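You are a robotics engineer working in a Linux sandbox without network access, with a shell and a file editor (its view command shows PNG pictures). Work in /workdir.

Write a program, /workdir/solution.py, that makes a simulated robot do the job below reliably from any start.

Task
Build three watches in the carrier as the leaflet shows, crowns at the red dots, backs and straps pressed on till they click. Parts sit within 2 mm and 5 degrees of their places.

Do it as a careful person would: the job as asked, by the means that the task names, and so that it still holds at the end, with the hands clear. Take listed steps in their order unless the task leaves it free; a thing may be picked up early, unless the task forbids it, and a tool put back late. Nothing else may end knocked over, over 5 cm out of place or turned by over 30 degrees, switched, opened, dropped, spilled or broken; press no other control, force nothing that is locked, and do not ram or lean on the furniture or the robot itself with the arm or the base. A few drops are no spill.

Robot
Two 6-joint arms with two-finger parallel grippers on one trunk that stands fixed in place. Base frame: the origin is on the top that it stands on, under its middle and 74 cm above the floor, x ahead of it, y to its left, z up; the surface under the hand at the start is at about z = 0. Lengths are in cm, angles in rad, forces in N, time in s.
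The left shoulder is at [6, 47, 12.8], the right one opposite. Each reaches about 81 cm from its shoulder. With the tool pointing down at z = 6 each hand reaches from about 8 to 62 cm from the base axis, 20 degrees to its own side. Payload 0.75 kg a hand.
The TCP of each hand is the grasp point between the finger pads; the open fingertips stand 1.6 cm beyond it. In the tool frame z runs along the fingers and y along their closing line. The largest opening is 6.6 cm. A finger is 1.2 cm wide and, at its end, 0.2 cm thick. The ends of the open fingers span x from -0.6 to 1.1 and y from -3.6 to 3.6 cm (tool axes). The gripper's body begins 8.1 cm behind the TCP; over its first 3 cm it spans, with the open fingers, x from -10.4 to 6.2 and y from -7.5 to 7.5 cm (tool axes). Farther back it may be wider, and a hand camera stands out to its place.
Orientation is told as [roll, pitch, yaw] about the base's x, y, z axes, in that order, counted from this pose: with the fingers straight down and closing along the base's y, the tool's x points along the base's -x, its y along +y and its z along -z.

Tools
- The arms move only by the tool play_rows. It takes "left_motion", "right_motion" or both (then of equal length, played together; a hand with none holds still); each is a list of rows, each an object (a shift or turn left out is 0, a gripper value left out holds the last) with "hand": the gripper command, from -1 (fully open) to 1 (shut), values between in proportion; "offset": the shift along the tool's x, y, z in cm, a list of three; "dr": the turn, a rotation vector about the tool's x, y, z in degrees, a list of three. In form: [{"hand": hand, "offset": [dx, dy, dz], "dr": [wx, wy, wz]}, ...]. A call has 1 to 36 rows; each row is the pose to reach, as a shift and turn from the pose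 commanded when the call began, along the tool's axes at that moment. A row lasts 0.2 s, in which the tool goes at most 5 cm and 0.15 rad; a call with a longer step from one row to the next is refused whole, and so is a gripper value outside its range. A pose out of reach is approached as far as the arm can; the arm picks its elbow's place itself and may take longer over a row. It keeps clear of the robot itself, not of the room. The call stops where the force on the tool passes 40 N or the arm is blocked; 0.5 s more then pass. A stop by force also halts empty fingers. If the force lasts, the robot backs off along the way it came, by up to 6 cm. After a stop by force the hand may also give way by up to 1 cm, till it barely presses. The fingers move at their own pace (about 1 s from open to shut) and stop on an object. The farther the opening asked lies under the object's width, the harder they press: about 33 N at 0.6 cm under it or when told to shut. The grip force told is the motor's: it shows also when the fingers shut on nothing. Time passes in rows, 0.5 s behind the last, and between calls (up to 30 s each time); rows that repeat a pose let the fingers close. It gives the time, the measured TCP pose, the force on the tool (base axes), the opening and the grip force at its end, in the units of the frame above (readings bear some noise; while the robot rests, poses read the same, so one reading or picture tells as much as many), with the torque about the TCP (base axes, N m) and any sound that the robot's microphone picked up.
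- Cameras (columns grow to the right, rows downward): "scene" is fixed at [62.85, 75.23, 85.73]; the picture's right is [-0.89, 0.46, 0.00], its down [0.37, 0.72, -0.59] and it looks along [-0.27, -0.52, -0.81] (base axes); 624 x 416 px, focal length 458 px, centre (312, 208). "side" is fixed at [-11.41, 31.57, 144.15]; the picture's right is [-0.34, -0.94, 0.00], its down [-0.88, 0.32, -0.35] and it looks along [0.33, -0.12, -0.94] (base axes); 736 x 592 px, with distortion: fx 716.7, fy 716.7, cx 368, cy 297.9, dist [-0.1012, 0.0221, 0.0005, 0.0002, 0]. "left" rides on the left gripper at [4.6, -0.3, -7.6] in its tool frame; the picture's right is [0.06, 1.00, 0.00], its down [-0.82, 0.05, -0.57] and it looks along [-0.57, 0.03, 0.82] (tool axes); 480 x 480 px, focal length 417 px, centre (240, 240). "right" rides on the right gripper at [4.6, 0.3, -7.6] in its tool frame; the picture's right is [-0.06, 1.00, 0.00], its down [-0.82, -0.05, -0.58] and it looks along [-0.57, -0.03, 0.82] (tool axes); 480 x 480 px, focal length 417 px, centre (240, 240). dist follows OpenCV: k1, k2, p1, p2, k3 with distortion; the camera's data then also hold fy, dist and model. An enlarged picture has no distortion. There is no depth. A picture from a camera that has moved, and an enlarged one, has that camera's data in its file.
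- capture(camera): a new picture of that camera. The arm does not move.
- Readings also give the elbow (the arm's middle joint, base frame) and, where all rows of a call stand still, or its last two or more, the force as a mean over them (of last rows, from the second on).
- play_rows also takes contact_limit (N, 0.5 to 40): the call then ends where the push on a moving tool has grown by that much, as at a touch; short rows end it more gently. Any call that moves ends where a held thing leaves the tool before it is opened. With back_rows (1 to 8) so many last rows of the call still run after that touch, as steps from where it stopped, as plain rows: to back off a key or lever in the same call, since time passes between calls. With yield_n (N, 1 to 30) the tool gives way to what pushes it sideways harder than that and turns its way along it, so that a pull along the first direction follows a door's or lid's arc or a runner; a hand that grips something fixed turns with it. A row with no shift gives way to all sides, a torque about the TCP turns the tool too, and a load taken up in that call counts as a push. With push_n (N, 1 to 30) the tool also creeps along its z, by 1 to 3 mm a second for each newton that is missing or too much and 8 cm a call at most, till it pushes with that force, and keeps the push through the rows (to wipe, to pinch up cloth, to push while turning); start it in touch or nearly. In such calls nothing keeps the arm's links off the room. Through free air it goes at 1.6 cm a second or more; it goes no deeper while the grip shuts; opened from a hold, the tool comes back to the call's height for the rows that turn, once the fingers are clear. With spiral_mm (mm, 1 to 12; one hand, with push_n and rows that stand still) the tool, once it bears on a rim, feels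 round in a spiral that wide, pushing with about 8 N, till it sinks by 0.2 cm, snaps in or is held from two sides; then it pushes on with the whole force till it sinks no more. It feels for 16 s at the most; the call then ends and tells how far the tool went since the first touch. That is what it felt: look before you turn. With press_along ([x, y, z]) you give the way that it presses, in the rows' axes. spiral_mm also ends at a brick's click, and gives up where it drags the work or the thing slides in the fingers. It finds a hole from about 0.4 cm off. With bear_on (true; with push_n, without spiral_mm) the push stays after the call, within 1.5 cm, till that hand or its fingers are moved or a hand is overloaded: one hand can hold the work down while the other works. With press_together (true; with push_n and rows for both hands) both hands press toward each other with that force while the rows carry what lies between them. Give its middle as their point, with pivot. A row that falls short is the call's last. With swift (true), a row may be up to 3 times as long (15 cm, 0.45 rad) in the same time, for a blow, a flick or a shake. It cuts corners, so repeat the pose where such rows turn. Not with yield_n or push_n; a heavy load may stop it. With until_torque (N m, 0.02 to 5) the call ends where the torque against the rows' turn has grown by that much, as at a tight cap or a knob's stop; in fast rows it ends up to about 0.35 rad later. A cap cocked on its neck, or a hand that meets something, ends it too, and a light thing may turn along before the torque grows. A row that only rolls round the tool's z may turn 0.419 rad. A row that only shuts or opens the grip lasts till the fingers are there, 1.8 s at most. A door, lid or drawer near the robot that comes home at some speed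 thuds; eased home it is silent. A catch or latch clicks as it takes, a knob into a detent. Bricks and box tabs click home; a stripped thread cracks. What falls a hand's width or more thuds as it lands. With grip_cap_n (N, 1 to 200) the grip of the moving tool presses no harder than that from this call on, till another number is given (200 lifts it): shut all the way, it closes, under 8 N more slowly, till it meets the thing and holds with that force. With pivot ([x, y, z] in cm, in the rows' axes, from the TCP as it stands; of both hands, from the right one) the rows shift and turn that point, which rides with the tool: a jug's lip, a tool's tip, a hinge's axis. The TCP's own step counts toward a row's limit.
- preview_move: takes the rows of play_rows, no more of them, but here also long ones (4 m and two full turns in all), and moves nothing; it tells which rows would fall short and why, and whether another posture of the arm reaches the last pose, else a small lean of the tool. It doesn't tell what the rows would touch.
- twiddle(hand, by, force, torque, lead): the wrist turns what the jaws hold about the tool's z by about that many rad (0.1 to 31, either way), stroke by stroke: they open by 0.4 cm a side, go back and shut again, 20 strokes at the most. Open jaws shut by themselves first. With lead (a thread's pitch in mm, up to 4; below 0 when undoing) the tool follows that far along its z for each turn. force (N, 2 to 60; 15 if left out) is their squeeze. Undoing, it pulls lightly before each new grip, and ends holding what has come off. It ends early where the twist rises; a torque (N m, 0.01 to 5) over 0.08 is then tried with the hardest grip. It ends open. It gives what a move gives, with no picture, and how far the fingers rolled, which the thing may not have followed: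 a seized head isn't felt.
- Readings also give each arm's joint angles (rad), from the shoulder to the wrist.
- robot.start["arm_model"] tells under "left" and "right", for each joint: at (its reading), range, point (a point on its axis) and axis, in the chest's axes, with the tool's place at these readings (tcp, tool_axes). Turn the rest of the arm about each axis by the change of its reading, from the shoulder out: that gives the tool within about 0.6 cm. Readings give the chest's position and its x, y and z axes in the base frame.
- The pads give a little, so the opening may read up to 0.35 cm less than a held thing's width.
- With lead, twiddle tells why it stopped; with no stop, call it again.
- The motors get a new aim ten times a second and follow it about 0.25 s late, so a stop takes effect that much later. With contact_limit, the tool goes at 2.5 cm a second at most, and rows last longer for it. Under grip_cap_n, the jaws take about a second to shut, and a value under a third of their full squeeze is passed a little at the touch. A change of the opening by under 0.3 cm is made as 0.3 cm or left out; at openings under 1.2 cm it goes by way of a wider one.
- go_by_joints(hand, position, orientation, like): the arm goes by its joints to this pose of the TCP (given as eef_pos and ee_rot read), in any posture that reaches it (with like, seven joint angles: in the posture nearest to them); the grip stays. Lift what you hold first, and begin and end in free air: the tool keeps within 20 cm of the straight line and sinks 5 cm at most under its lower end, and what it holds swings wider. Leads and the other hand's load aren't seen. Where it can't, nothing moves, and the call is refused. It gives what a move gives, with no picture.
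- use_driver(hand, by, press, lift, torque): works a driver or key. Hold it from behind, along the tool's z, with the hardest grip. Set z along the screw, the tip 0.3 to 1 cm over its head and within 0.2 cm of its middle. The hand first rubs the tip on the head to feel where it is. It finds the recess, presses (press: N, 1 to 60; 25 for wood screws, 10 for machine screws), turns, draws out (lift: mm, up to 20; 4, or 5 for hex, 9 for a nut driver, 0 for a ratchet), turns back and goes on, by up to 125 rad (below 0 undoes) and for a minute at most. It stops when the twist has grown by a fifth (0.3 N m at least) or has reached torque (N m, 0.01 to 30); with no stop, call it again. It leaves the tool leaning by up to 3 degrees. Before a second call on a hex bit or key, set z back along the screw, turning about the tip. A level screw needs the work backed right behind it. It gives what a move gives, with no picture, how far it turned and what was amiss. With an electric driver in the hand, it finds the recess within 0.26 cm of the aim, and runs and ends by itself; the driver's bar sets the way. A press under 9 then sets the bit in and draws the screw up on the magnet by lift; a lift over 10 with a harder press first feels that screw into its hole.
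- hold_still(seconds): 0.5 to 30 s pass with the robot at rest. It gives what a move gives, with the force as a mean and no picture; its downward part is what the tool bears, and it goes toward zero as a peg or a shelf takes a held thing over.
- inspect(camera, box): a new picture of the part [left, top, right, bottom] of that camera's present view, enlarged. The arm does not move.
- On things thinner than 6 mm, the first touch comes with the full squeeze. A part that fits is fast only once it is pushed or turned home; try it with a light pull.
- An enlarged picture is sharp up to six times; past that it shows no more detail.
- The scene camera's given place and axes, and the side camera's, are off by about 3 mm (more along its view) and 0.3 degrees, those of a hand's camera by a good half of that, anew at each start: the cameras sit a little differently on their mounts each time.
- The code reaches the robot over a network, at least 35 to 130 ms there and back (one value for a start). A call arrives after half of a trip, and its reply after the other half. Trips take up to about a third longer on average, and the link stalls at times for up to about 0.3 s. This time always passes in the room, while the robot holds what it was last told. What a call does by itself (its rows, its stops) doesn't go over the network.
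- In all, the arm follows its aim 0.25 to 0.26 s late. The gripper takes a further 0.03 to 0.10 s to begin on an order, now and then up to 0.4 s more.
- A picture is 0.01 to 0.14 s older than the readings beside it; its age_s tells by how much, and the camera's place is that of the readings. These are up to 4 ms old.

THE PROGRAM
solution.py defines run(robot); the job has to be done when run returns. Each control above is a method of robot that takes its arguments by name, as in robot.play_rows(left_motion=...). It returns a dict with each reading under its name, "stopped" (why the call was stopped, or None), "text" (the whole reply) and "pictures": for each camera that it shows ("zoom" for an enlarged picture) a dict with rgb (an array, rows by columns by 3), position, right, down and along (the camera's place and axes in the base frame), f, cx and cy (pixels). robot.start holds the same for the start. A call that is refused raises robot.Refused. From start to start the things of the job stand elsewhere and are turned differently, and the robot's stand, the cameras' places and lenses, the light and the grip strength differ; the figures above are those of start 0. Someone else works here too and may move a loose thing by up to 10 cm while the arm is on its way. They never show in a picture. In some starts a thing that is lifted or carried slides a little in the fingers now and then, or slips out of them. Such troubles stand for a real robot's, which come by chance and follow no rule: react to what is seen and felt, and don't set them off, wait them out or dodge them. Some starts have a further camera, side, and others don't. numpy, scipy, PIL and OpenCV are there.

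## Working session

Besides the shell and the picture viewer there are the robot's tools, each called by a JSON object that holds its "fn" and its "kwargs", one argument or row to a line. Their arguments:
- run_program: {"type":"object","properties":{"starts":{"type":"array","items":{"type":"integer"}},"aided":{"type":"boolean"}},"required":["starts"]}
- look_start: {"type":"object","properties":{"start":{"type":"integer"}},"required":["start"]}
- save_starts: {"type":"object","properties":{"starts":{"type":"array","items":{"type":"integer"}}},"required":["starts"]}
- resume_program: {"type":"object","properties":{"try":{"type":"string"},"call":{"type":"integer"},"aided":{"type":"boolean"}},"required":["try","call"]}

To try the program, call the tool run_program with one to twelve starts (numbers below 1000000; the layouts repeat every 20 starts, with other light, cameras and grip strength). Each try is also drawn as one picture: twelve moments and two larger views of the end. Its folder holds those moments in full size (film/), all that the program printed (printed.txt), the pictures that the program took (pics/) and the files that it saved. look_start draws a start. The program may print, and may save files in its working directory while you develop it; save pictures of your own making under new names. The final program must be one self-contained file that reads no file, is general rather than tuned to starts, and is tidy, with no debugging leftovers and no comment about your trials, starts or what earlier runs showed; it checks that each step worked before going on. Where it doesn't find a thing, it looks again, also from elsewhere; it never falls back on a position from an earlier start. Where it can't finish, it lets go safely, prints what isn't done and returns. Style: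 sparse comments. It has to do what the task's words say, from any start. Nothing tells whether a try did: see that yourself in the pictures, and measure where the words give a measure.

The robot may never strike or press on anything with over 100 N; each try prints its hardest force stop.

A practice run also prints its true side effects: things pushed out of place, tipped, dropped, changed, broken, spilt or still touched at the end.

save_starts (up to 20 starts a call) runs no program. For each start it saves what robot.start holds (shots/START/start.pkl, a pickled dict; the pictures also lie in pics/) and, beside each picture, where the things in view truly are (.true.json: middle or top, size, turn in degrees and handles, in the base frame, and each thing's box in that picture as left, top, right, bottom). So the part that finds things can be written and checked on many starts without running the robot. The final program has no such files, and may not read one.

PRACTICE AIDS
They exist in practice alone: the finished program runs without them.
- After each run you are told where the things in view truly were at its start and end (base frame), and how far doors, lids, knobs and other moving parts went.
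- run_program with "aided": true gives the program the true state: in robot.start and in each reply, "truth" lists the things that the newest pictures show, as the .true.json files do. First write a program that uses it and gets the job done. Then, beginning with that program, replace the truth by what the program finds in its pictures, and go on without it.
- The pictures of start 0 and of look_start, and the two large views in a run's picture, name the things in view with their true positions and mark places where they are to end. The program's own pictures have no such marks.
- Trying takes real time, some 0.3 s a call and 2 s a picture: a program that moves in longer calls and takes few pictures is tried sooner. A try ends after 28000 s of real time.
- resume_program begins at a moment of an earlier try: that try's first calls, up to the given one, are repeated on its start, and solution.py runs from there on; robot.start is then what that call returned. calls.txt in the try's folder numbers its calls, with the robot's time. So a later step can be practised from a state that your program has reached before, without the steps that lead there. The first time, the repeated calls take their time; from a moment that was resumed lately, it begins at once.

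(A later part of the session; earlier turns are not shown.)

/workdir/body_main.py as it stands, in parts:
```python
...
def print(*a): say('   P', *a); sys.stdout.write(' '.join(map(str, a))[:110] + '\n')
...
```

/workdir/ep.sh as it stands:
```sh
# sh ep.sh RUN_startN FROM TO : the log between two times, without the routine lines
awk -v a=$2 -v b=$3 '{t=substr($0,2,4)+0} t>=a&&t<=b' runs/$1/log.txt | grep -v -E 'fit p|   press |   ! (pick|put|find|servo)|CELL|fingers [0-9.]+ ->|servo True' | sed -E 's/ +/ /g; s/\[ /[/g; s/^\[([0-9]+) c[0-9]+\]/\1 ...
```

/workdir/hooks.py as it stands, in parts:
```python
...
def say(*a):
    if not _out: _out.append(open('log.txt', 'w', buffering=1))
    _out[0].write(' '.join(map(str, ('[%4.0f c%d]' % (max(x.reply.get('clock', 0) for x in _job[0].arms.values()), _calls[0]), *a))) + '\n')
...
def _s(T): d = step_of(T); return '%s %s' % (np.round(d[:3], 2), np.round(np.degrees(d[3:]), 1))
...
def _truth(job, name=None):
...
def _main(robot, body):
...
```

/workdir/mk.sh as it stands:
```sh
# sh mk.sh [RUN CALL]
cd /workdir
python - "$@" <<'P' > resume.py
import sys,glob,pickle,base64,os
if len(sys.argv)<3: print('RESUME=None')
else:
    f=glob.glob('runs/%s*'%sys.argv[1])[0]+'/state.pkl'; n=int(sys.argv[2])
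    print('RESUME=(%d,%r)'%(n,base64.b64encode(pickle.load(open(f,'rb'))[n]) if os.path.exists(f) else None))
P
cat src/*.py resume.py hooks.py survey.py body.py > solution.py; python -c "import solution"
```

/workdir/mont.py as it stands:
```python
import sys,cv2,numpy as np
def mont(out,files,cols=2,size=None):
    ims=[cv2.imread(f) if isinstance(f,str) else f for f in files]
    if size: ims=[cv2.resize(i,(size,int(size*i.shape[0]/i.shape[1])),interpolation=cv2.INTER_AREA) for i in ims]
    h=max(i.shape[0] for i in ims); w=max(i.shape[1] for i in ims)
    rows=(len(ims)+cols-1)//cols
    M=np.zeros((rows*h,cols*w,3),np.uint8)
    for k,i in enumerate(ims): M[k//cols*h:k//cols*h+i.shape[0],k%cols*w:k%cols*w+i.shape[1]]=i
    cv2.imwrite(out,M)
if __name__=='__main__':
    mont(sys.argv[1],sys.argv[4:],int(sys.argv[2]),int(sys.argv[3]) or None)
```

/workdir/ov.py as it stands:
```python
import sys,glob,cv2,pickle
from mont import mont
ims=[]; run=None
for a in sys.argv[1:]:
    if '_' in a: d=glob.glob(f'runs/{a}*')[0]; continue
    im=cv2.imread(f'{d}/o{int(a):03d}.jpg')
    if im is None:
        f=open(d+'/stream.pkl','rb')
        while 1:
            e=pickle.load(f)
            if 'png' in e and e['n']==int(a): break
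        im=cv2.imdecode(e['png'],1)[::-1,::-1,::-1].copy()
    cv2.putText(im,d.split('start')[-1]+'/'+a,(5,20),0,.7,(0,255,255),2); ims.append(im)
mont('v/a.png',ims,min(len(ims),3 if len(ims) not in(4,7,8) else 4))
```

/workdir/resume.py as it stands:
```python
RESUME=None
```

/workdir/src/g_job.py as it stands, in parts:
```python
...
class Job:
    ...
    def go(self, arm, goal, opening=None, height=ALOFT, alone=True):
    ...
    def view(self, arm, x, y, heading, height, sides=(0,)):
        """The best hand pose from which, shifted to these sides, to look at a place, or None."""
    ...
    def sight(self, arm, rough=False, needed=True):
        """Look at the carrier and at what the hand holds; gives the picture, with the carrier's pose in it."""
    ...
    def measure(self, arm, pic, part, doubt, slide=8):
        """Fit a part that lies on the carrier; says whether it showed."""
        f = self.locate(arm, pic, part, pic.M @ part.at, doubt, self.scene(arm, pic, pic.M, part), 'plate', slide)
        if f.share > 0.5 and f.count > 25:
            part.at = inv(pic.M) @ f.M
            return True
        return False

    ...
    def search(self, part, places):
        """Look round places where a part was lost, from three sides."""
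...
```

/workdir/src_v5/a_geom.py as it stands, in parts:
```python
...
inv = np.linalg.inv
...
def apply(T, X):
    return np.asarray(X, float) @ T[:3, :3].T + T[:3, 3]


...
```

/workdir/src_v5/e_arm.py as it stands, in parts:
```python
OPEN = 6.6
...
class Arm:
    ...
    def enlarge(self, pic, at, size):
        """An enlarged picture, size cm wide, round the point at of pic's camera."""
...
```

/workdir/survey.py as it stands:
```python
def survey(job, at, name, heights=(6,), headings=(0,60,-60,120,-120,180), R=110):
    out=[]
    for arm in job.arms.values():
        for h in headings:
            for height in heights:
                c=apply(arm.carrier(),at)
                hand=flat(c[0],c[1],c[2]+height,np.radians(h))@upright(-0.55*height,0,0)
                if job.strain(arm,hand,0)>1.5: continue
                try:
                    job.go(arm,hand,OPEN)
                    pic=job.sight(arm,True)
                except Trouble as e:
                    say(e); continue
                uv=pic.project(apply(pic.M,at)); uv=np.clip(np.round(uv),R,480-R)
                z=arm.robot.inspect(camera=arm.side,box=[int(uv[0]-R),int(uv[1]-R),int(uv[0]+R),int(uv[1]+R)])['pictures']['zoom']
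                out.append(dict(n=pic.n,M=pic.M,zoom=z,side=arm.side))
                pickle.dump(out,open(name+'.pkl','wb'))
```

View /workdir/v/a.png

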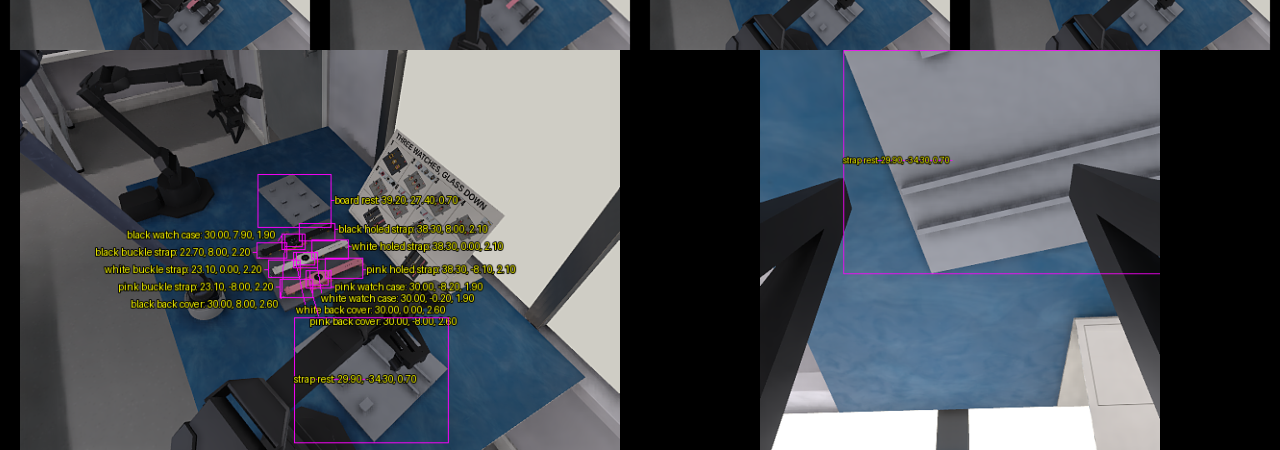

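```bash
cd /workdir && cat > body.py <<'EOF'
VERBOSE=True; SHOTS=60; TRUTH=True
def body(job):
    for side in ('left',):
        arm=job.arms[side]
        for (x,y,h,hd) in ((-4,-7,12,0),(-8,-6,7,0),(0,-6,7,0),(-8,-3,5,-90),(0,-3,5,-90)):
            c=apply(job.carrier,(x,y,0))
            hand=job.view(arm,c[0],c[1],np.radians(hd),h)
            job.go(arm,hand,OPEN); pic=job.sight(arm,True)
            for p in job.parts:
                if p.name=='buckle' and job.measure(arm,pic,p,[.5,.5,.3,.05,.05,.05],15): say('B p%d'%pic.n,p.tint,_s(inv(p.seat)@p.at))
        say(_truth(job,'buckle')); say(_last_truth[0])
def run(robot): _main(robot, body)
EOF
sh mk.sh 045_start85 1167
```

```text
(no output)
```

{"fn": "resume_program", "kwargs": {
  "try": "045_start85",
  "call": 1167,
  "aided": true
}}

```text
start 85: the program ran to its end; ended at 1672 s after 18 calls; force stops 0; side effects: none; picture: runs/046_start85/film.png
truly, at the start (base frame, cm): black watch case middle [30.9, 50.4, 0.5], turned 108.0 degrees; framed main board middle [41.9, 35.3, 1.5], turned -82.0 degrees; silver watch cell middle [34.4, 34.3, 1.5], turned -82.0 degrees; white watch case middle [26.1, 21.3, 0.5], turned 179.0 degrees; framed main board middle [42.9, 27.9, 1.5], turned -82.0 degrees; silver watch cell middle [35.4, 26.9, 1.5], turned -82.0 degrees; pink watch case middle [21.4, 33.3, 0.5], turned -114.0 degrees; framed main board middle [44.0, 20.5, 1.5], turned -82.0 degrees; silver watch cell middle [36.4, 19.4, 1.5], turned -82.0 degrees; black back cover middle [23.1, -43.4, 1.6], turned -78.0 degrees; black buckle strap middle [35.0, -40.3, 1.4], turned -78.0 degrees; black holed strap middle [37.2, -44.6, 1.3], turned -78.0 degrees; white back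 cover middle [20.0, -28.7, 1.6], turned -78.0 degrees; white buckle strap middle [31.2, -22.3, 1.4], turned -78.0 degrees; white holed strap middle [33.4, -26.5, 1.3], turned -78.0 degrees; pink back cover middle [21.6, -36.1, 1.6], turned -78.0 degrees
truly, at the end (base frame, cm): black watch case middle [30.0, 7.9, 1.9], turned -90.0 degrees; white watch case middle [30.0, -0.2, 1.9], turned -90.0 degrees; pink watch case middle [30.0, -8.2, 1.9], turned -90.0 degrees; black back cover middle [30.0, 8.0, 2.6], turned -90.0 degrees; black buckle strap middle [22.7, 8.0, 2.2], turned -90.0 degrees; black holed strap middle [38.3, 8.0, 2.1], turned -90.0 degrees; white back cover middle [30.0, 0.0, 2.6], turned -90.0 degrees; white buckle strap middle [23.1, 0.0, 2.2], turned -90.0 degrees; white holed strap middle [38.3, 0.0, 2.1], turned -90.0 degrees; pink back cover middle [30.0, -8.0, 2.6], turned -90.0 degrees; pink buckle strap middle [23.1, -8.0, 2.2], turned -90.0 degrees; pink holed strap middle [38.3, -8.1, 2.1], turned -91.0 degrees; strap rest middle [29.9, -34.3, 0.7], turned -78.0 degrees; board rest middle [39.2, 27.4, 0.7], turned -82.0 degrees; leaflet middle [62.3, -8.0, 13.3], turned -90.0 degrees
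real 1253.465090751648
```

```bash
cd /workdir && grep -v "fit p" runs/046_start85/log.txt | cut -c1-1200; python ov.py 046_start85 1 2 3 4 5
```

```text
[1656 c1173] B p1 black [ 0.09 -0.16 -0.01] [0.6 0.2 0.3]
[1656 c1173] B p1 white [ 0.01  0.25 -0.22] [ 1.  -0.4 -0.2]
[1659 c1175] B p2 black [ 0.01 -0.25  0.11] [1.3 0.1 0.5]
[1659 c1175] B p2 white [ 0.19  0.08 -0.2 ] [ 1.  -0.4 -0. ]
[1662 c1177] B p3 pink [-0.02  0.06 -0.11] [ 0.3 -0.5  0.3]
[1662 c1177] B p3 black [ 0.06 -0.28  0.09] [1.1 0.2 0.1]
[1662 c1177] B p3 white [0.01 0.07 0.03] [-0.1 -0.2 -0.5]
[1668 c1179] B p4 black [ 0.04 -0.35 -0.04] [1.  0.  0.7]
[1668 c1179] B p4 white [ 0.07  0.01 -0.12] [ 0.1  1.2 -0.3]
[1671 c1181] B p5 pink [ 0.15 -0.04 -0.13] [ 0.   0.2 -0.3]
[1671 c1181] B p5 white [ 0.02  0.04 -0.09] [ 0.2  1.3 -0.6]
[1671 c1185] ['black [22.7, 8.0, 2.2] y-90.0 t0', 'white [23.1, 0.0, 2.2] y-90.0 t0', 'pink [23.1, -8.0, 2.2] y-90.0 t0']
[1671 c1185] [{'name': 'black buckle strap', 'centre': [22.7, 8.0, 2.2], 'size': [2.7, 9.1, 0.8], 'yaw': -90.0, 'tilt': 0, 'foot_top_z': [1.8, 2.6]}, {'name': 'white buckle strap', 'centre': [23.1, 0.0, 2.2], 'size': [2.7, 9.1, 0.8], 'yaw': -90.0, 'tilt': 0, 'foot_top_z': [1.8, 2.6]}, {'name': 'pink buckle strap', 'centre': [23.1, -8.0, 2.2], 'size': [2.7, 9.1, 0.8], 'yaw': -90.0, 'tilt': 0, 'foot_top_z': [1.8, 2.6]}]
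```

View /workdir/v/a.png

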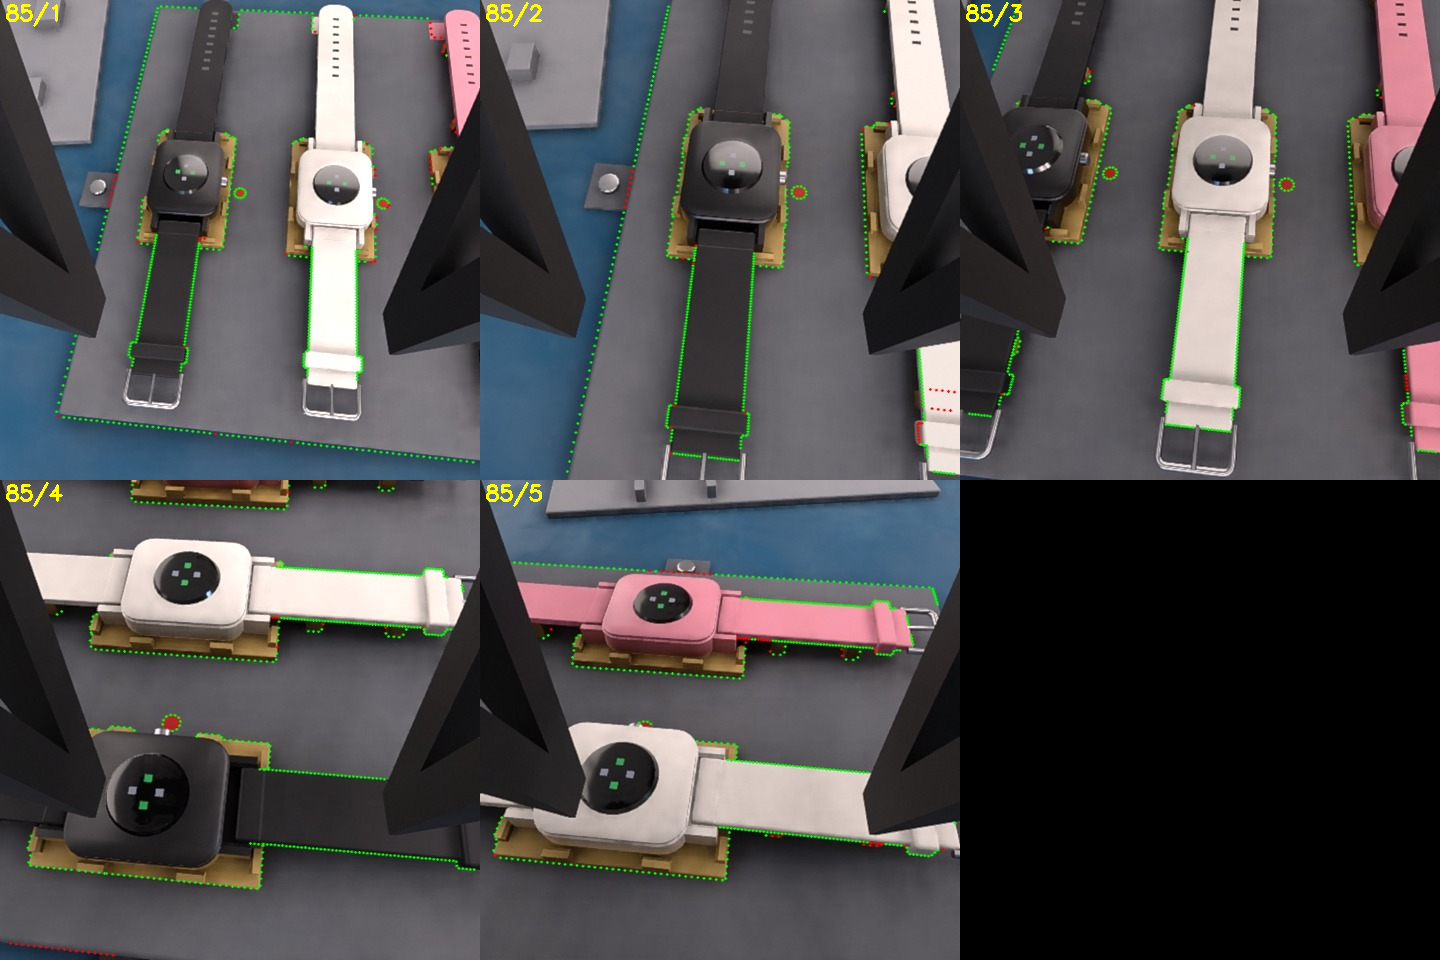

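```bash
cd /workdir && W=140 sh ep.sh 045_start85 1404 1586 | grep -v -E "pair p|strays p"; grep "   press" runs/045_start85/log.txt | awk '{t=substr($0,2,4)+0} t>=1500&&t<=1590' | cut -c1-90
```

```text
1404 seen p386 holed [-0.01 -0.05 -0.05] [-0.7 -0.2 -0.3] True
1404 pressed holed strap pink True
1404 INSTALL holed strap pink True real 1442 MB 193
1411 FOUND holed strap black [31.46 -45.94 1.47 -78.78] p387
1424 EVENT stopped in row 5 (right hand): the held thing left the tool; the commanded pose is now the []
1424 P the right arm was stopped: stopped in row 5 (right hand): the held thing left the tool; the commanded pose is now the measured one
1430 TRUTH holed black [37.2, -44.6, 1.3] y-79.0 t0; white [33.4, -26.5, 1.3] y-78.0 t0; pink [38.3, -8.1, 2.1] y-91.0 t0 trail [[37.0, -45.
1439 EXAMINED p393 holed [36.52 -44.99 1.83 -79.05] t2
1446 SIDE p395 holed
1446 FOUND holed strap black [30.68 -46.13 1.52 -79.05] p395
1460 picked holed strap black right heading 90 lean 0 opening 2.15 8.3 [0.05 0. -0.05] [0. -0.1 -0. ]
1475 seen p402 holed [4.08 -14.43 -0.51] [-2.3 -0.4 0.3] away
1475 put [-4. -12.]
1504 EVENT stopped in row 5 (left hand): the held thing left the tool; the commanded pose is now the []
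1504 P the left arm was stopped: stopped in row 5 (left hand): the held thing left the tool; the commanded pose is now the measured one
1509 TRUTH holed black [23.7, 4.1, 1.2] y-89.0 t1; white [33.4, -26.5, 1.3] y-78.0 t0; pink [38.3, -8.1, 2.1] y-91.0 t0 trail [[24.0, 4.0], 
1519 EXAMINED p410 holed [24.01 4.31 0.93 -92.02] t2
1526 SIDE p412 holed
1526 FOUND holed strap black [-4.15 -12.13 -0.57 0.37] p412
1549 picked holed strap black left heading 90 lean 0 opening 2.15 8.8 [-0.02 0. 0.01] [0. 0.2 -0. ]
1560 seen p420 holed [0.02 -0.19 0.33] [-1.7 -0.1 0. ] True
1560 put seat
1582 EVENT ['heard: snap, pop']
1586 seen p423 holed [-0.04 -0.19 -0.04] [-0.2 0. -0.1] True
1586 pressed holed strap black True
1586 INSTALL holed strap black True real 1625 MB 199
[1574 c1120]    press [-1.7, 4.1, 7.7] [ 30.41   8.01   2.36 -92.59]
[1575 c1121]    press [-3.7, 5.9, 10.8] [ 30.41   8.     2.34 -92.36]
[1577 c1122]    press [1.8, -1.1, 18.4] [ 30.42   8.01   2.33 -92.71]
[1579 c1123]    press [5.3, -7.3, 23.1] [ 30.47   8.01   2.3  -92.71]
[1580 c1124]    press [2.8, -1.5, 26.2] [ 30.45   8.11   2.28 -92.88]
[1582 c1125]    press [3.6, -2.1, 31.9] [ 30.47   8.14   2.23 -92.71]
[1583 c1126]    press [1.8, -1.7, -1.1] [ 30.4    8.1    2.31 -92.59]
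```

```bash
cd /workdir && grep -h -o "heard: [^']*" runs/0[34]*/log.txt | sort | uniq -c | sort -rn; grep -l "pop" runs/0[34]*/log.txt; for f in $(grep -l "pop" runs/0[34]*/log.txt); do grep -v "fit p" $f | grep -A4 "pop" | grep -E "pop|pressed|picked|seen|P " | cut -c1-110 | head -4; done; grep -h "held thing left" runs/045*/log.txt | grep EVENT | cut -c1-60
```

```text
    159 heard: snap
      3 heard: thud
      3 heard: snap, pop
      2 heard: pop
runs/042_start47/log.txt
runs/044_start65/log.txt
runs/044_start68/log.txt
runs/044_start70/log.txt
runs/045_start85/log.txt
[1043 c764]    EVENT  ['heard: snap, pop']
[1048 c768]  seen p284 holed [ 0.03 -0.01 -0.05] [-0.3 -0.1  0.4] True
[1862 c1210]    EVENT  ['heard: snap, pop']
[1868 c1214]  seen p378 holed [-0.01 -0.11 -0.04] [-0.2 -0.3  0.1] True
[1868 c1214]  pressed holed strap of the pink watch True
[3804 c2748]    EVENT  ['heard: pop']
[3024 c2091]    EVENT  ['heard: pop']
[1582 c1125]    EVENT  ['heard: snap, pop']
[1586 c1129]  seen p423 holed [-0.04 -0.19 -0.04] [-0.2  0.  -0.1] True
[1586 c1129]  pressed holed strap of the black watch True
[ 316 c230]    EVENT stopped in row 4 (left hand): the held 
[1259 c918]    EVENT stopped in row 5 (right hand): the held
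[ 460 c295]    EVENT stopped in row 5 (right hand): the held
[1018 c746]    EVENT stopped in row 6 (right hand): the held
[1335 c952]    EVENT stopped in row 5 (right hand): the held
[1424 c1015]    EVENT stopped in row 5 (right hand): the hel
[1504 c1069]    EVENT stopped in row 5 (left hand): the held
```

```bash
cd /workdir && for s in 80 83 85 87; do echo == $s; grep -v "fit p" runs/045_start$s/log.txt | grep -B3 -A0 -E "EVENT stopped" | grep -E "picked|EVENT|fingers|press " | sed -E 's/ +/ /g' | cut -c1-120; done; grep -h "   press" runs/045*/log.txt | wc -l;  for s in 80 83 85 87; do grep -v "fit p" runs/045_start$s/log.txt | grep -A1 "heard: snap" | grep "  press" | sed -E 's/.*press \[[^,]*, [^,]*, ([^]]*)\].*/\1/' | tr '\n' ' '; echo; done
```

```text
== 80
[ 314 c229] fingers 0.00 -> 2.05 8.9 [42.56 44.29 1.59 6.07]
[ 316 c230] EVENT stopped in row 4 (left hand): the held thing left the tool; the commanded pose is now the []
== 83
[1044 c770] press [0.7, 3.5, 28.2] [ 35.16 -2.98 2.48 -84.56]
[1045 c771] press [4.1, 10.0, 35.1] [ 35.17 -2.98 2.48 -84.56]
[1046 c772] press [1.6, 5.1, 35.4] [ 35.17 -2.98 2.48 -84.56]
[1048 c773] EVENT stopped in row 4 (right hand): the force on the tool passed its limit at 40 N (the reading []
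[1069 c789] press [0.9, 3.1, 24.6] [ 35.14 -2.92 2.43 -85.21]
[1071 c790] press [2.6, 4.4, 27.6] [ 35.14 -2.93 2.43 -85.2 ]
[1072 c791] press [3.1, 8.9, 33.0] [ 35.13 -2.94 2.43 -85.2 ]
[1074 c792] EVENT stopped in row 4 (right hand): the force on the tool passed its limit at 40 N (the reading []
[1096 c809] press [-2.4, -1.9, 24.9] [ 34.93 -3.03 2.41 -85.09]
[1097 c810] press [0.9, 3.1, 28.4] [ 34.93 -3.03 2.41 -85.09]
[1099 c811] press [0.5, 2.4, 31.4] [ 34.93 -3.04 2.41 -85.09]
[1100 c812] EVENT stopped in row 4 (right hand): the force on the tool passed its limit at 42 N (the reading []
[1257 c917] fingers 0.00 -> 2.14 8.7 [ 30.73 -54.01 1.26 -16.37]
[1259 c918] EVENT stopped in row 5 (right hand): the held thing left the tool; the commanded pose is now the []
== 85
[ 457 c293] fingers 0.00 -> 2.06 6.4 [20.61 -4.68 1.09 -0.81]
[ 458 c294] picked cell of the pink watch right heading 90 lean 0 opening 2.06 6.1 [-0.01 0. -0.12] [ 0. -0.2 -0. ]
[ 460 c295] EVENT stopped in row 5 (right hand): the held thing left the tool; the commanded pose is now the []
[1014 c744] fingers 0.00 -> 2.15 8.4 [ 36.53 -40.26 1.38 11.82]
[1015 c745] picked buckle strap of the black watch right heading 90 lean 0 opening 2.15 8.0 [ 0.04 -0. 0.06] [0. 0.2 0. 
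[1018 c746] EVENT stopped in row 6 (right hand): the held thing left the tool; the commanded pose is now the []
[1333 c951] fingers 0.00 -> 2.15 9.3 [ 31.76 -36.49 1.3 12. ]
[1335 c952] EVENT stopped in row 5 (right hand): the held thing left the tool; the commanded pose is now the []
[1422 c1014] fingers 0.00 -> 2.15 9.0 [ 33.18 -45.59 1.36 11.74]
[1424 c1015] EVENT stopped in row 5 (right hand): the held thing left the tool; the commanded pose is now the []
[1502 c1068] fingers 0.00 -> 2.15 8.7 [20.12 4.33 0.94 -2.2 ]
[1504 c1069] EVENT stopped in row 5 (left hand): the held thing left the tool; the commanded pose is now the []
== 87
235
13.1 23.0 13.9 29.8 19.1 27.0 24.3 19.7 18.2 
15.8 14.9 21.4 19.3 21.4 24.9 13.5 29.4 
22.0 20.1 20.3 24.2 28.7 18.9 23.2 31.9 19.2 
18.2 25.2 23.6 29.3 22.9 16.7 17.4 28.0 20.9 
```

```bash
cd /workdir && awk '{t=substr($0,2,4)+0} t>=1005&&t<=1112' runs/045_start83/log.txt | grep -v "fit p" | sed -E 's/ +/ /g; s/\[ /[/g' | cut -c1-110 | awk '!/ press \[/ || (n++%3==0)'; for r in 042_start47 044_start65; do grep -v "fit p" runs/$r/log.txt | grep -B3 -A1 "snap, pop" | grep "press" | sed -E 's/ +/ /g' | cut -c1-90; done
```

```text
[1006 c745] servo True p283 [0.09 0.02 0.08] [0.1 0.1 -0.6] r 31
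[1008 c746] fingers 0.00 -> 2.14 8.3 [36.45 -51.37 1.27 -16.1 ]
[1010 c747] picked buckle strap of the black watch right heading 90 lean 0 opening 2.14 8.5 [0.08 0. -0.05] [0
[1017 c751] servo True p285 [-0.04 0.05 -0.01] [-0.5 -0.1 0. ] r 50
[1020 c755] servo True p287 [-0.08 -0.03 0.07] [-0.2 -1.3 -0.1] r 50
[1022 c756] fingers 2.94 -> 2.94 0.1 [30.13 -2.85 2.14 5.01]
[1025 c759] seen p288 buckle [0.07 -0.04 0.18] [1.5 -0.2 -1. ] True
[1025 c759] put seat
[1034 c764] servo True p290 [0.03 -0.04 -0.01] [0. 0.3 0.1] r 53
[1038 c766] press [4.5, 9.2, 13.5] [35.13 -2.95 2.48 -84.92]
[1042 c769] press [0.4, 3.7, 21.7] [35.16 -2.97 2.48 -84.62]
[1046 c772] press [1.6, 5.1, 35.4] [35.17 -2.98 2.48 -84.56]
[1048 c773] EVENT stopped in row 4 (right hand): the force on the tool passed its limit at 40 N (the reading [
[1055 c779] seen p291 buckle [0.08 -0.04 -0.01] [0.1 0.1 -1.3] True
[1055 c779] pressed buckle strap of the black watch False
[1061 c784] servo True p293 [0.03 -0.05 -0.04] [0.2 -0.1 -0.2] r 53
[1066 c787] press [-2.9, -6.5, 10.9] [35.14 -2.9 2.44 -85.33]
[1071 c790] press [2.6, 4.4, 27.6] [35.14 -2.93 2.43 -85.2 ]
[1074 c792] EVENT stopped in row 4 (right hand): the force on the tool passed its limit at 40 N (the reading [
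[1080 c798] seen p294 buckle [0.14 -0.04 -0.04] [0.2 0.4 -1.1] True
[1080 c798] pressed buckle strap of the black watch False
[1086 c803] servo True p296 [-0.07 -0. -0.09] [0.1 0.2 0.1] r 53
[1090 c805] press [3.3, 5.4, 9.9] [34.96 -2.96 2.43 -84.93]
[1094 c808] press [0.6, 2.6, 21.2] [34.93 -3.03 2.41 -85.09]
[1099 c811] press [0.5, 2.4, 31.4] [34.93 -3.04 2.41 -85.09]
[1100 c812] EVENT stopped in row 4 (right hand): the force on the tool passed its limit at 42 N (the reading [
[1107 c818] seen p297 buckle [0.13 -0.04 -0.03] [0.3 0.2 -0.8] True
[1107 c818] pressed buckle strap of the black watch False
[1107 c818] INSTALL buckle strap of the black watch True real 1115 MB 170
[1038 c761] press [-0.2, -2.1, 15.8] [25.51 2.43 2.71 90.52]
[1040 c762] press [-3.5, -6.9, 16.8] [25.49 2.39 2.7 90.57]
[1041 c763] press [4.7, 9.0, 26.0] [25.48 2.39 2.68 90.28]
[1043 c764] press [-0.2, -1.0, 25.3] [25.46 2.42 2.63 90.17]
[1857 c1207] press [-5.3, -7.9, 12.3] [30.76 -8.67 2.62 89.95]
[1859 c1208] press [0.9, 2.9, 20.2] [30.75 -8.67 2.61 90.08]
[1860 c1209] press [3.6, 4.2, 27.0] [30.77 -8.66 2.59 90.2 ]
[1862 c1210] press [0.8, 2.3, 29.7] [30.64 -8.67 2.54 90.15]
```

```bash
cd /workdir && python ov.py 045_start83 288 290 291 296 297 299 && grep -E "fit p(288|291|294|297) " runs/045_start83/log.txt | cut -c13-110; grep -E "LOOKED" -B6 runs/045_start83/log.txt | grep -E "buckle|LOOK" | cut -c13-110; grep -c -i "snap" runs/045_start83/calls.txt; sed -n 765,775p runs/045_start83/calls.txt | cut -c1-200
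```

```text
    fit p288 carrier share 0.91 n 294 err 0.55 moved [-0.08 -0.05  0.03] [ 0.2  0.1 -0.1]
    fit p288 case share 0.62 n 16 err 0.73 moved [ 0.02 -0.02  0.  ] [-0.   0.   0.4]
    fit p288 buckle share 0.77 n 105 err 0.25 moved [0.05 0.05 0.05] [ 0.2  0.1 -0.8]
    fit p291 carrier share 0.89 n 290 err 0.59 moved [ 0.01 -0.14 -0.02] [0.1 0.3 0. ]
    fit p291 case share 0.22 n 10 err 0.43 moved [ 0.04  0.04 -0.  ] [-0.   0.   0.1]
    fit p291 buckle share 1.00 n 57 err 0.13 moved [ 0.01  0.   -0.01] [ 0.1  0.1 -0.3]
    fit p294 carrier share 0.85 n 278 err 0.49 moved [-0.03 -0.11 -0.02] [-0.1  0.2 -0. ]
    fit p294 case share 0.24 n 21 err 0.66 moved [ 0.07  0.02 -0.  ] [ 0.   0.  -0.2]
    fit p294 buckle share 1.00 n 59 err 0.16 moved [ 0.06  0.   -0.04] [0.2 0.4 0.2]
    fit p297 carrier share 0.89 n 283 err 0.56 moved [-0.04 -0.09 -0.  ] [ 0.2  0.2 -0. ]
    fit p297 case share 0.26 n 24 err 0.62 moved [ 0.06  0.01 -0.  ] [-0.   0.  -0.2]
    fit p297 buckle share 1.00 n 61 err 0.12 moved [-0.01 -0.   -0.03] [0.3 0.2 0.3]
     fit p358 buckle share 1.00 n 53 err 0.22 moved [-0.18  0.    0.02] [ 0.7 -0.4  1.1]
  LOOKED p358 -8.0 [True, True, True, True, True, True]
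     fit p359 buckle share 0.83 n 41 err 0.45 moved [ 0.1  -0.   -0.08] [0.3 1.7 0.5]
  LOOKED p359 0.0 [True, True, True, True, True, True]
     fit p360 buckle share 0.88 n 50 err 0.36 moved [ 0.03 -0.    0.05] [-0.4 -0.6  0.1]
  LOOKED p360 8.0 [True, True, True, True, True, True]
0
765 1035.9 s play_rows
766 1037.5 s play_rows
767 1039.0 s play_rows
768 1040.6 s play_rows
769 1042.2 s play_rows
770 1043.8 s play_rows
771 1045.2 s play_rows
772 1046.5 s play_rows
773 1048.1 s play_rows
774 1049.5 s play_rows
775 1050.8 s play_rows
```

View /workdir/v/a.png

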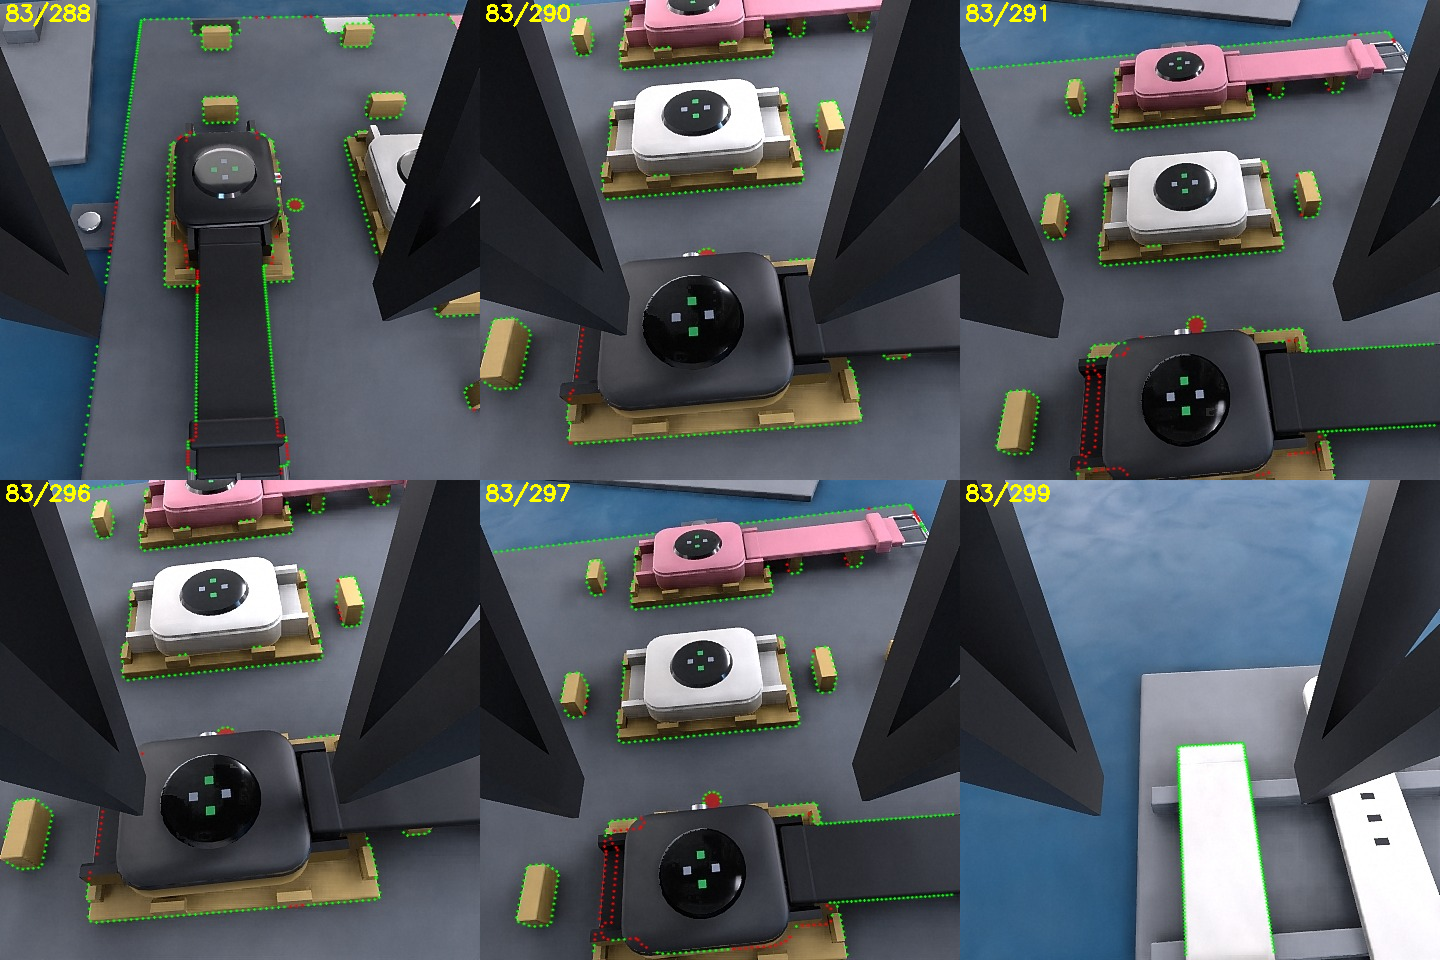

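```bash
cd /workdir && for f in runs/0{39,40,41,42,44,45}*/log.txt; do python - $f <<'E'
import sys,re
L=open(sys.argv[1]).read().split('\n'); out=[]
cur=[];F=0
for l in L:
    m=re.search(r'press \[\S+ \S+ (\S+)\]',l)
    if m: F=max(F,float(m[1]))
    m=re.search(r' pressed (\w+).* of the (\w+) watch (\w+)',l)
    if m: out.append('%s%s%s%.0f'%(m[1][:2],m[2][0].upper(),'+' if m[3]=='True' else '---',F)); F=0
    if 'nudged' in l: F=0
if out: print(sys.argv[1][5:16],' '.join(out))
E
done; grep -n "def press" -B2 -A12 src/g_job.py | head -20; ls runs/045_start83/pics | head -3
```

```text
040_start31 baP+29 baW+21 buP+25 buB+24 buW+28 hoP+24 hoW+22
040_start40 baP+19 baB+21
041_start25 baP+18 baW+19 buP+23 buB+24
041_start31 baP+29 baB+22 baW+24 buP+15 buB+27 buW+30 hoP+27
041_start40 baP+14 baB+27 baW+20 buP+27 buB+21 buW+26
041_start43 baP+16 baB+18 baW+20 buP+26 buB+20 buW+27 hoP+24
041_start47 baP+16 baB+22 baW+24 buP+28
041_start58 baP+21 baB+29 baW+19 buP+22 buB+23 buW+22
042_start40 baP+18 baB+18 baW+24 buP+25 buB+28 buW+20 hoP+15 hoB+19 hoW+19
042_start43 baP+17 baB+16 baW+23 buP+24 buB+27 buW+26 hoP+24 hoB+28 hoW+21
042_start47 baP+19 baB+23 baW+18 buP+26 buB+22 buW+24 hoP+26 hoB+30 hoW+28
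042_start58 baP+14 baW+20 buP+30 buB---38 buB+35 buW+23 hoP+24 hoB+18 hoW+19
044_start62 baP+24 baB+19 baW+14 buP+28 buW---39 buW---37 buW---35 buW---34 hoP+19
044_start64 baP+18 hoP+28
044_start65 baP---34 baP---34 baP---37 baP---39 baP---38 baP---35 baP---34 baP---39 baW+21 buP+20 hoP+30 hoW+19
044_start66 baB+24 baW+16 buB---31 buB---35 buB---38 buB---35 buB---34 buW+28 hoB+31 hoW+26
044_start68 baP+23 baB+24 baW+14 buP---37 buP---31 buP---32 buP---35 buP---37 buP---37 buB+27 buW+27 hoP---35 hoW---33 hoW---33 hoW---32
044_start69 baW+20 buP---37 buP---37 buP---37 buP---35 buP+27 buW+21 hoP+18 hoW+19
044_start70 baP+24 baB---31 baW+20 buP+25 buB+20 buW+17 hoP+14 hoB---28 hoB---39 hoB---35 hoW+22
044_start72 baP+21 baB+20 baW+19 buP+24 buB+27 buW---36 buW---37 buW+21 hoP+25 hoB+21 hoW+26
045_start80 baP+14 baB+23 baW+14 buP+30 buB+19 buW+27 hoP+24 hoB+20 hoW+18
045_start83 baP+16 baB+15 baW+21 buP+19 buB---35 buB---33 buB---31 buW+21 hoP+25 hoB+14 hoW+29
045_start85 baP+22 baB+20 baW+20 buP+24 buB+29 buW+19 hoP+23 hoB+32 hoW+19
045_start87 baP+18 baB+25 baW+24 buP+29 buB+23 buW+18 hoP+17 hoB+28 hoW+21
794-        self.touch(part, flat(*apply(part.at, part.kind.top), yaw_of(part.seat)), 0, (0, 0, 0), forces, 3.0)
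795-
796:    def press(self, part):
797-        """Press a back home with the shut fingers, or a strap with one finger while the other holds the watch down."""
798-        forces = (4, 8, 12, 16, 20, 23, 26, 29, 32, 35)
799-        if part.name == 'back':
800-            return self.touch(part, part.seat @ pose(part.kind.top), 0, (0, 0, 0), forces)
801-        end, roll = np.sign(part.kind.top[1]), 0.064 + 0.015 * min(part.touches, 2)
802-        spot = part.seat @ pose((0, -1.97 * end, 0.6 + 2.3 * roll), turn([-roll * end, 0, 0]))
803-        self.touch(part, spot, 4.4, (0, 1.8 * end, 0), forces)
804-
805-    def free(self, arm):
806-        """Get the hand back into free air after a stop."""
807-        if arm.sent is None:
808-            for _ in range(4):
000_left.json
000_left.png
000_right.json
```

```bash
cd /workdir && cat > body.py <<'EOF'
VERBOSE=True; SHOTS=60; TRUTH=True
def peek(job,arm,lane,y,hd,h=5,size=4.5):
    c=apply(job.carrier,(lane,y,0))
    hand=job.view(arm,c[0],c[1],np.radians(hd),h)
    job.go(arm,hand,OPEN); pic=job.sight(arm,True)
    z=arm.enlarge(pic,apply(pic.M,(lane,y,0.8)),size)
    for p in job.parts:
        if p.name=='buckle' and p.lane==lane and job.measure(arm,pic,p,[.5,.5,.3,.05,.05,.05],15): say('B p%d'%pic.n,p.tint,_s(inv(p.seat)@p.at))
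def body(job):
    arm=job.arms['right']
    for lane in (-8,8):
        for hd in (-90,90,0,180):
            try: peek(job,arm,lane,-2.8,hd)
            except Exception as e: say('ERR',e)
    say(_truth(job,'buckle')); say(_last_truth[0])
def run(robot): _main(robot, body)
EOF
sh mk.sh 045_start83 818
```

```text
(no output)
```

{"fn": "resume_program", "kwargs": {
  "try": "045_start83",
  "call": 818,
  "aided": true
}}

```text
start 83: the program ran to its end; ended at 1170 s after 34 calls; force stops 3, the hardest at 42 N; side effects: none; picture: runs/047_start83/film.png
truly, at the start (base frame, cm): black watch case middle [40.0, 39.2, 0.5], turned 13.0 degrees; framed main board middle [48.2, 24.4, 1.5], turned -84.0 degrees; silver watch cell middle [40.6, 23.7, 1.5], turned -84.0 degrees; white watch case middle [15.8, -4.9, 0.5], turned 157.0 degrees; framed main board middle [48.9, 16.9, 1.5], turned -84.0 degrees; silver watch cell middle [41.3, 16.2, 1.5], turned -84.0 degrees; pink watch case middle [15.6, 24.0, 0.5], turned -62.0 degrees; framed main board middle [49.6, 9.5, 1.5], turned -84.0 degrees; silver watch cell middle [42.0, 8.7, 1.5], turned -84.0 degrees; black back cover middle [23.5, -46.9, 1.6], turned -112.0 degrees; black buckle strap middle [35.1, -50.9, 1.4], turned -112.0 degrees; black holed strap middle [34.6, -55.7, 1.3], turned -112.0 degrees; white back cover middle [29.0, -33.0, 1.6], turned -112.0 degrees; white buckle strap middle [41.8, -33.8, 1.4], turned -112.0 degrees; white holed strap middle [41.4, -38.5, 1.3], turned -112.0 degrees; pink back cover middle [26.2, -40.0, 1.6], turned -112.0 degrees
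truly, at the end (base frame, cm): black watch case middle [35.3, -2.1, 2.0], turned -88.0 degrees; white watch case middle [35.0, -10.1, 1.9], turned -90.0 degrees; pink watch case middle [35.0, -18.2, 1.9], turned -90.0 degrees; black back cover middle [35.2, -2.0, 2.6], turned -88.0 degrees; black buckle strap middle [28.3, -2.1, 2.2], turned -90.0 degrees; black holed strap middle [34.6, -55.7, 1.3], turned -112.0 degrees; white back cover middle [35.0, -10.0, 2.6], turned -90.0 degrees; white buckle strap middle [41.8, -33.8, 1.4], turned -112.0 degrees; white holed strap middle [41.4, -38.5, 1.3], turned -112.0 degrees; pink back cover middle [35.0, -18.0, 2.6], turned -90.0 degrees; pink buckle strap middle [28.0, -18.0, 2.2], turned -90.0 degrees; pink holed strap middle [38.0, -47.1, 1.3], turned -112.0 degrees; strap rest middle [34.1, -43.1, 0.7], turned -112.0 degrees; leaflet middle [65.9, -8.4, 13.3], turned -92.0 degrees; board rest middle [45.1, 16.6, 0.7], turned -84.0 degrees
real 901.350572347641
```

```bash
cd /workdir && grep -v "fit p" runs/047_start83/log.txt | cut -c1-500; python ov.py 047_start83 2 4 6 10 12 14
```

```text
[1111 c824] B p1 black [ 0.13 -0.04 -0.19] [ 0.4  0.9 -0.2]
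[1120 c826]    fingers 6.60 -> 6.57 0.0 [32.89 -3.31  4.89 89.93]
[1120 c828] B p3 black [ 0.    0.24 -0.12] [ 0.9  1.  -0.4]
[1126 c831] B p5 black [ 0.15  0.24 -0.11] [ 1.   1.  -0.6]
[1135 c833]    fingers 6.60 -> 6.57 0.0 [ 33.27  -1.43   4.57 179.97]
[1135 c835] B p7 black [0.1  0.48 0.19] [ 0.5  0.1 -0.3]
[1147 c839] B p9 pink [-0.07  0.07  0.04] [-0.1 -1.1 -0.2]
[1156 c842] B p11 pink [ 0.01  0.07 -0.07] [ 0.2 -1.2 -0.1]
[1161 c845] B p13 pink [ 0.01  0.07 -0.05] [ 0.2 -1.2 -0. ]
[1169 c848] B p15 pink [-0.    0.05  0.02] [-0.  -0.7  0. ]
[1169 c852] ['black [28.3, -2.1, 2.2] y-90.0 t1', 'white [41.8, -33.8, 1.4] y-112.0 t0', 'pink [28.0, -18.0, 2.2] y-90.0 t0']
[1169 c852] [{'name': 'black buckle strap', 'centre': [28.3, -2.1, 2.2], 'size': [2.7, 9.1, 0.8], 'yaw': -90.0, 'tilt': 1, 'foot_top_z': [1.7, 2.7]}, {'name': 'white buckle strap', 'centre': [41.8, -33.8, 1.4], 'size': [2.7, 9.1, 0.8], 'yaw': -112.0, 'tilt': 0, 'foot_top_z': [1.0, 1.8]}, {'name': 'pink buckle strap', 'centre': [28.0, -18.0, 2.2], 'size': [2.7, 9.1, 0.8], 'yaw': -90.0, 'tilt': 0, 'foot_top_z': [1.8, 2.6]}][ WARN:0@0.010] global loadsave.cpp:275 findDecoder imread_('runs/047_start83/o002.jpg'): can't open/read file: check file path/integrity
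[ WARN:0@0.016] global loadsave.cpp:275 findDecoder imread_('runs/047_start83/o004.jpg'): can't open/read file: check file path/integrity
[ WARN:0@0.021] global loadsave.cpp:275 findDecoder imread_('runs/047_start83/o006.jpg'): can't open/read file: check file path/integrity
[ WARN:0@0.026] global loadsave.cpp:275 findDecoder imread_('runs/047_start83/o010.jpg'): can't open/read file: check file path/integrity
[ WARN:0@0.031] global loadsave.cpp:275 findDecoder imread_('runs/047_start83/o012.jpg'): can't open/read file: check file path/integrity
[ WARN:0@0.036] global loadsave.cpp:275 findDecoder imread_('runs/047_start83/o014.jpg'): can't open/read file: check file path/integrity
```

View /workdir/v/a.png

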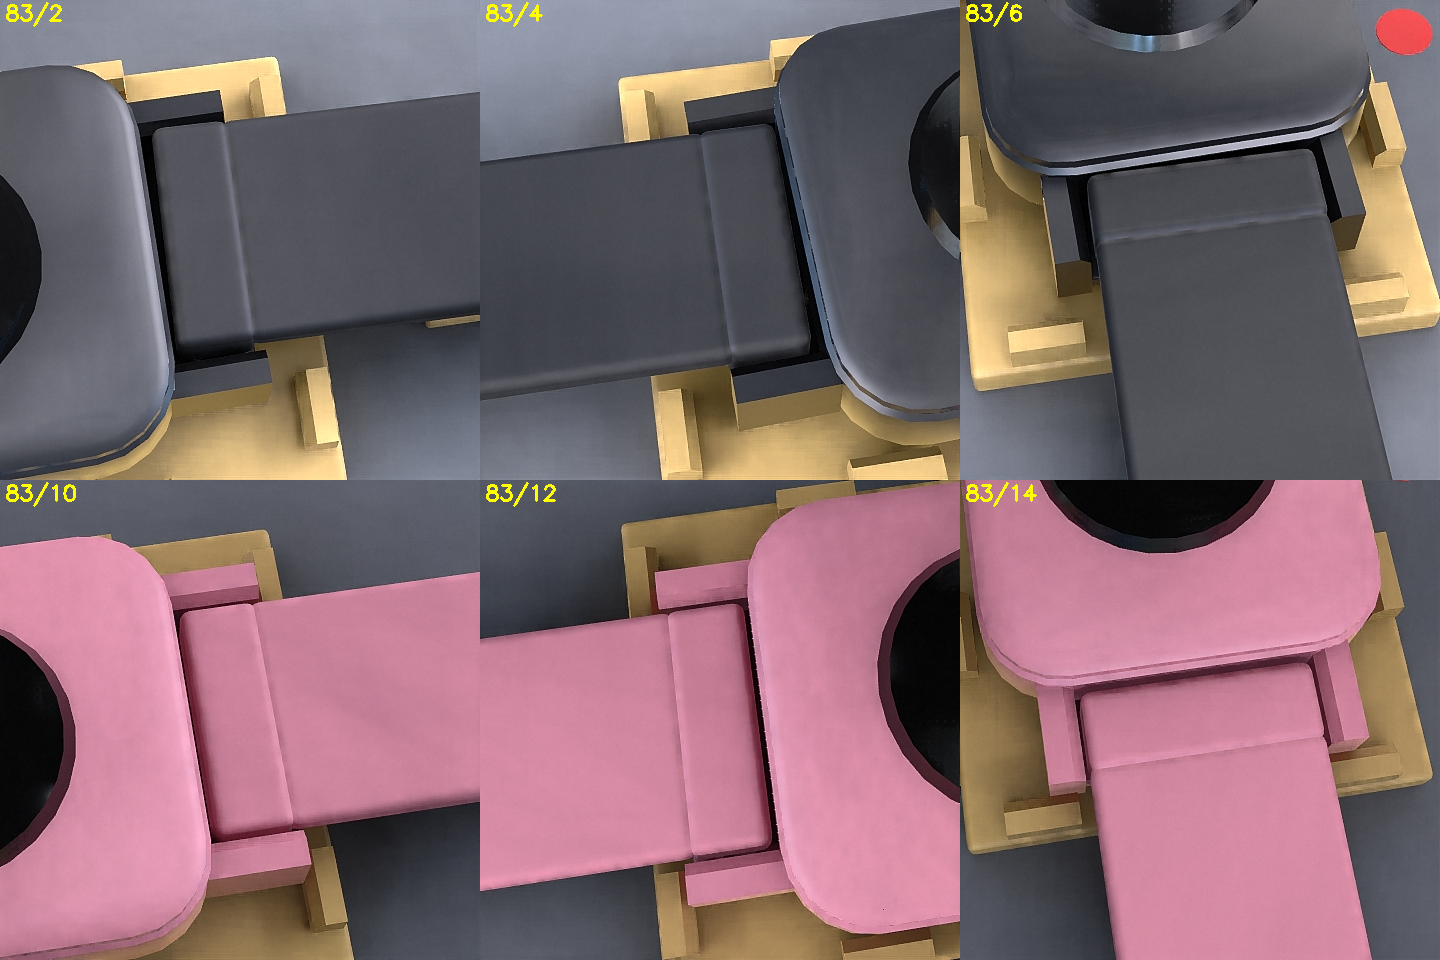

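```bash
cd /workdir && python - <<'E'
import re
L=open('runs/045_start83/log.txt').read().split('\n'); cur=[]
for l in L:
    cur.append(l)
    if ' INSTALL ' in l:
        if 'black' in l and 'holed' not in l and 'buckle' not in l:
            for c in cur:
                if re.search(r'seen p|INSTALL| P |nudged|pressed|fit p\d+ case|CELL|EVENT|servo False',c) and not ('fit p' in c and 'INSTALL case' in l): print(re.sub(' +',' ',c)[:115])
        cur=[]
E
```

```text
[ 174 c104] seen p36 case [-0.03 -0.02 -0.05] [ 0.1 -1.3 -0.4] True
[ 174 c104] INSTALL case of the black watch True real 173 MB 169
[ 354 c220] fit p72 case share 0.85 n 80 err 0.69 moved [ 0.03 -0. -0. ] [-0. 0. 0.]
[ 354 c220] seen p72 board [ 0.02 -0.01 0.03] [ 0.4 0. -0.2] True
[ 354 c220] INSTALL board of the black watch True real 340 MB 169
[ 596 c421] fit p157 case share 0.83 n 76 err 0.61 moved [-0. -0. 0.] [-0. 0. -0.]
[ 596 c422] seen p158 cell [0.03 0.02 0.07] [ 0.1 -0.8 -0.4] True
[ 596 c423] CELL [[34.6, -2.0, 2.2]]
[ 621 c440] fit p164 case share 0.89 n 97 err 0.32 moved [ 0.08 -0.02 -0. ] [-0. 0. 0.2]
[ 621 c441] seen p165 cell [ 0.04 -0.1 0.23] [ 1.1 -4.3 0.4] False
[ 621 c442] CELL [[34.5, -2.0, 2.0]]
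[ 621 c442] nudged cell of the black watch proud -0.01
[ 621 c442] INSTALL cell of the black watch True real 620 MB 169
[ 833 c623] fit p244 case share 0.89 n 58 err 0.50 moved [-0.06 -0. -0. ] [-0. -0. 0.2]
[ 833 c623] seen p244 back [ 0.01 -0.01 0.13] [-0.7 -0.1 -0.1] True
[ 850 c636] EVENT ['heard: snap']
[ 854 c640] fit p248 case share 0.86 n 61 err 0.50 moved [ 0. -0. -0.] [-0. 0. 0.]
[ 854 c640] seen p248 back [ 0.01 -0.03 0.06] [-1. -0.1 -0.7] True
[ 854 c640] pressed back of the black watch True
[ 854 c640] INSTALL back of the black watch True real 859 MB 169
```

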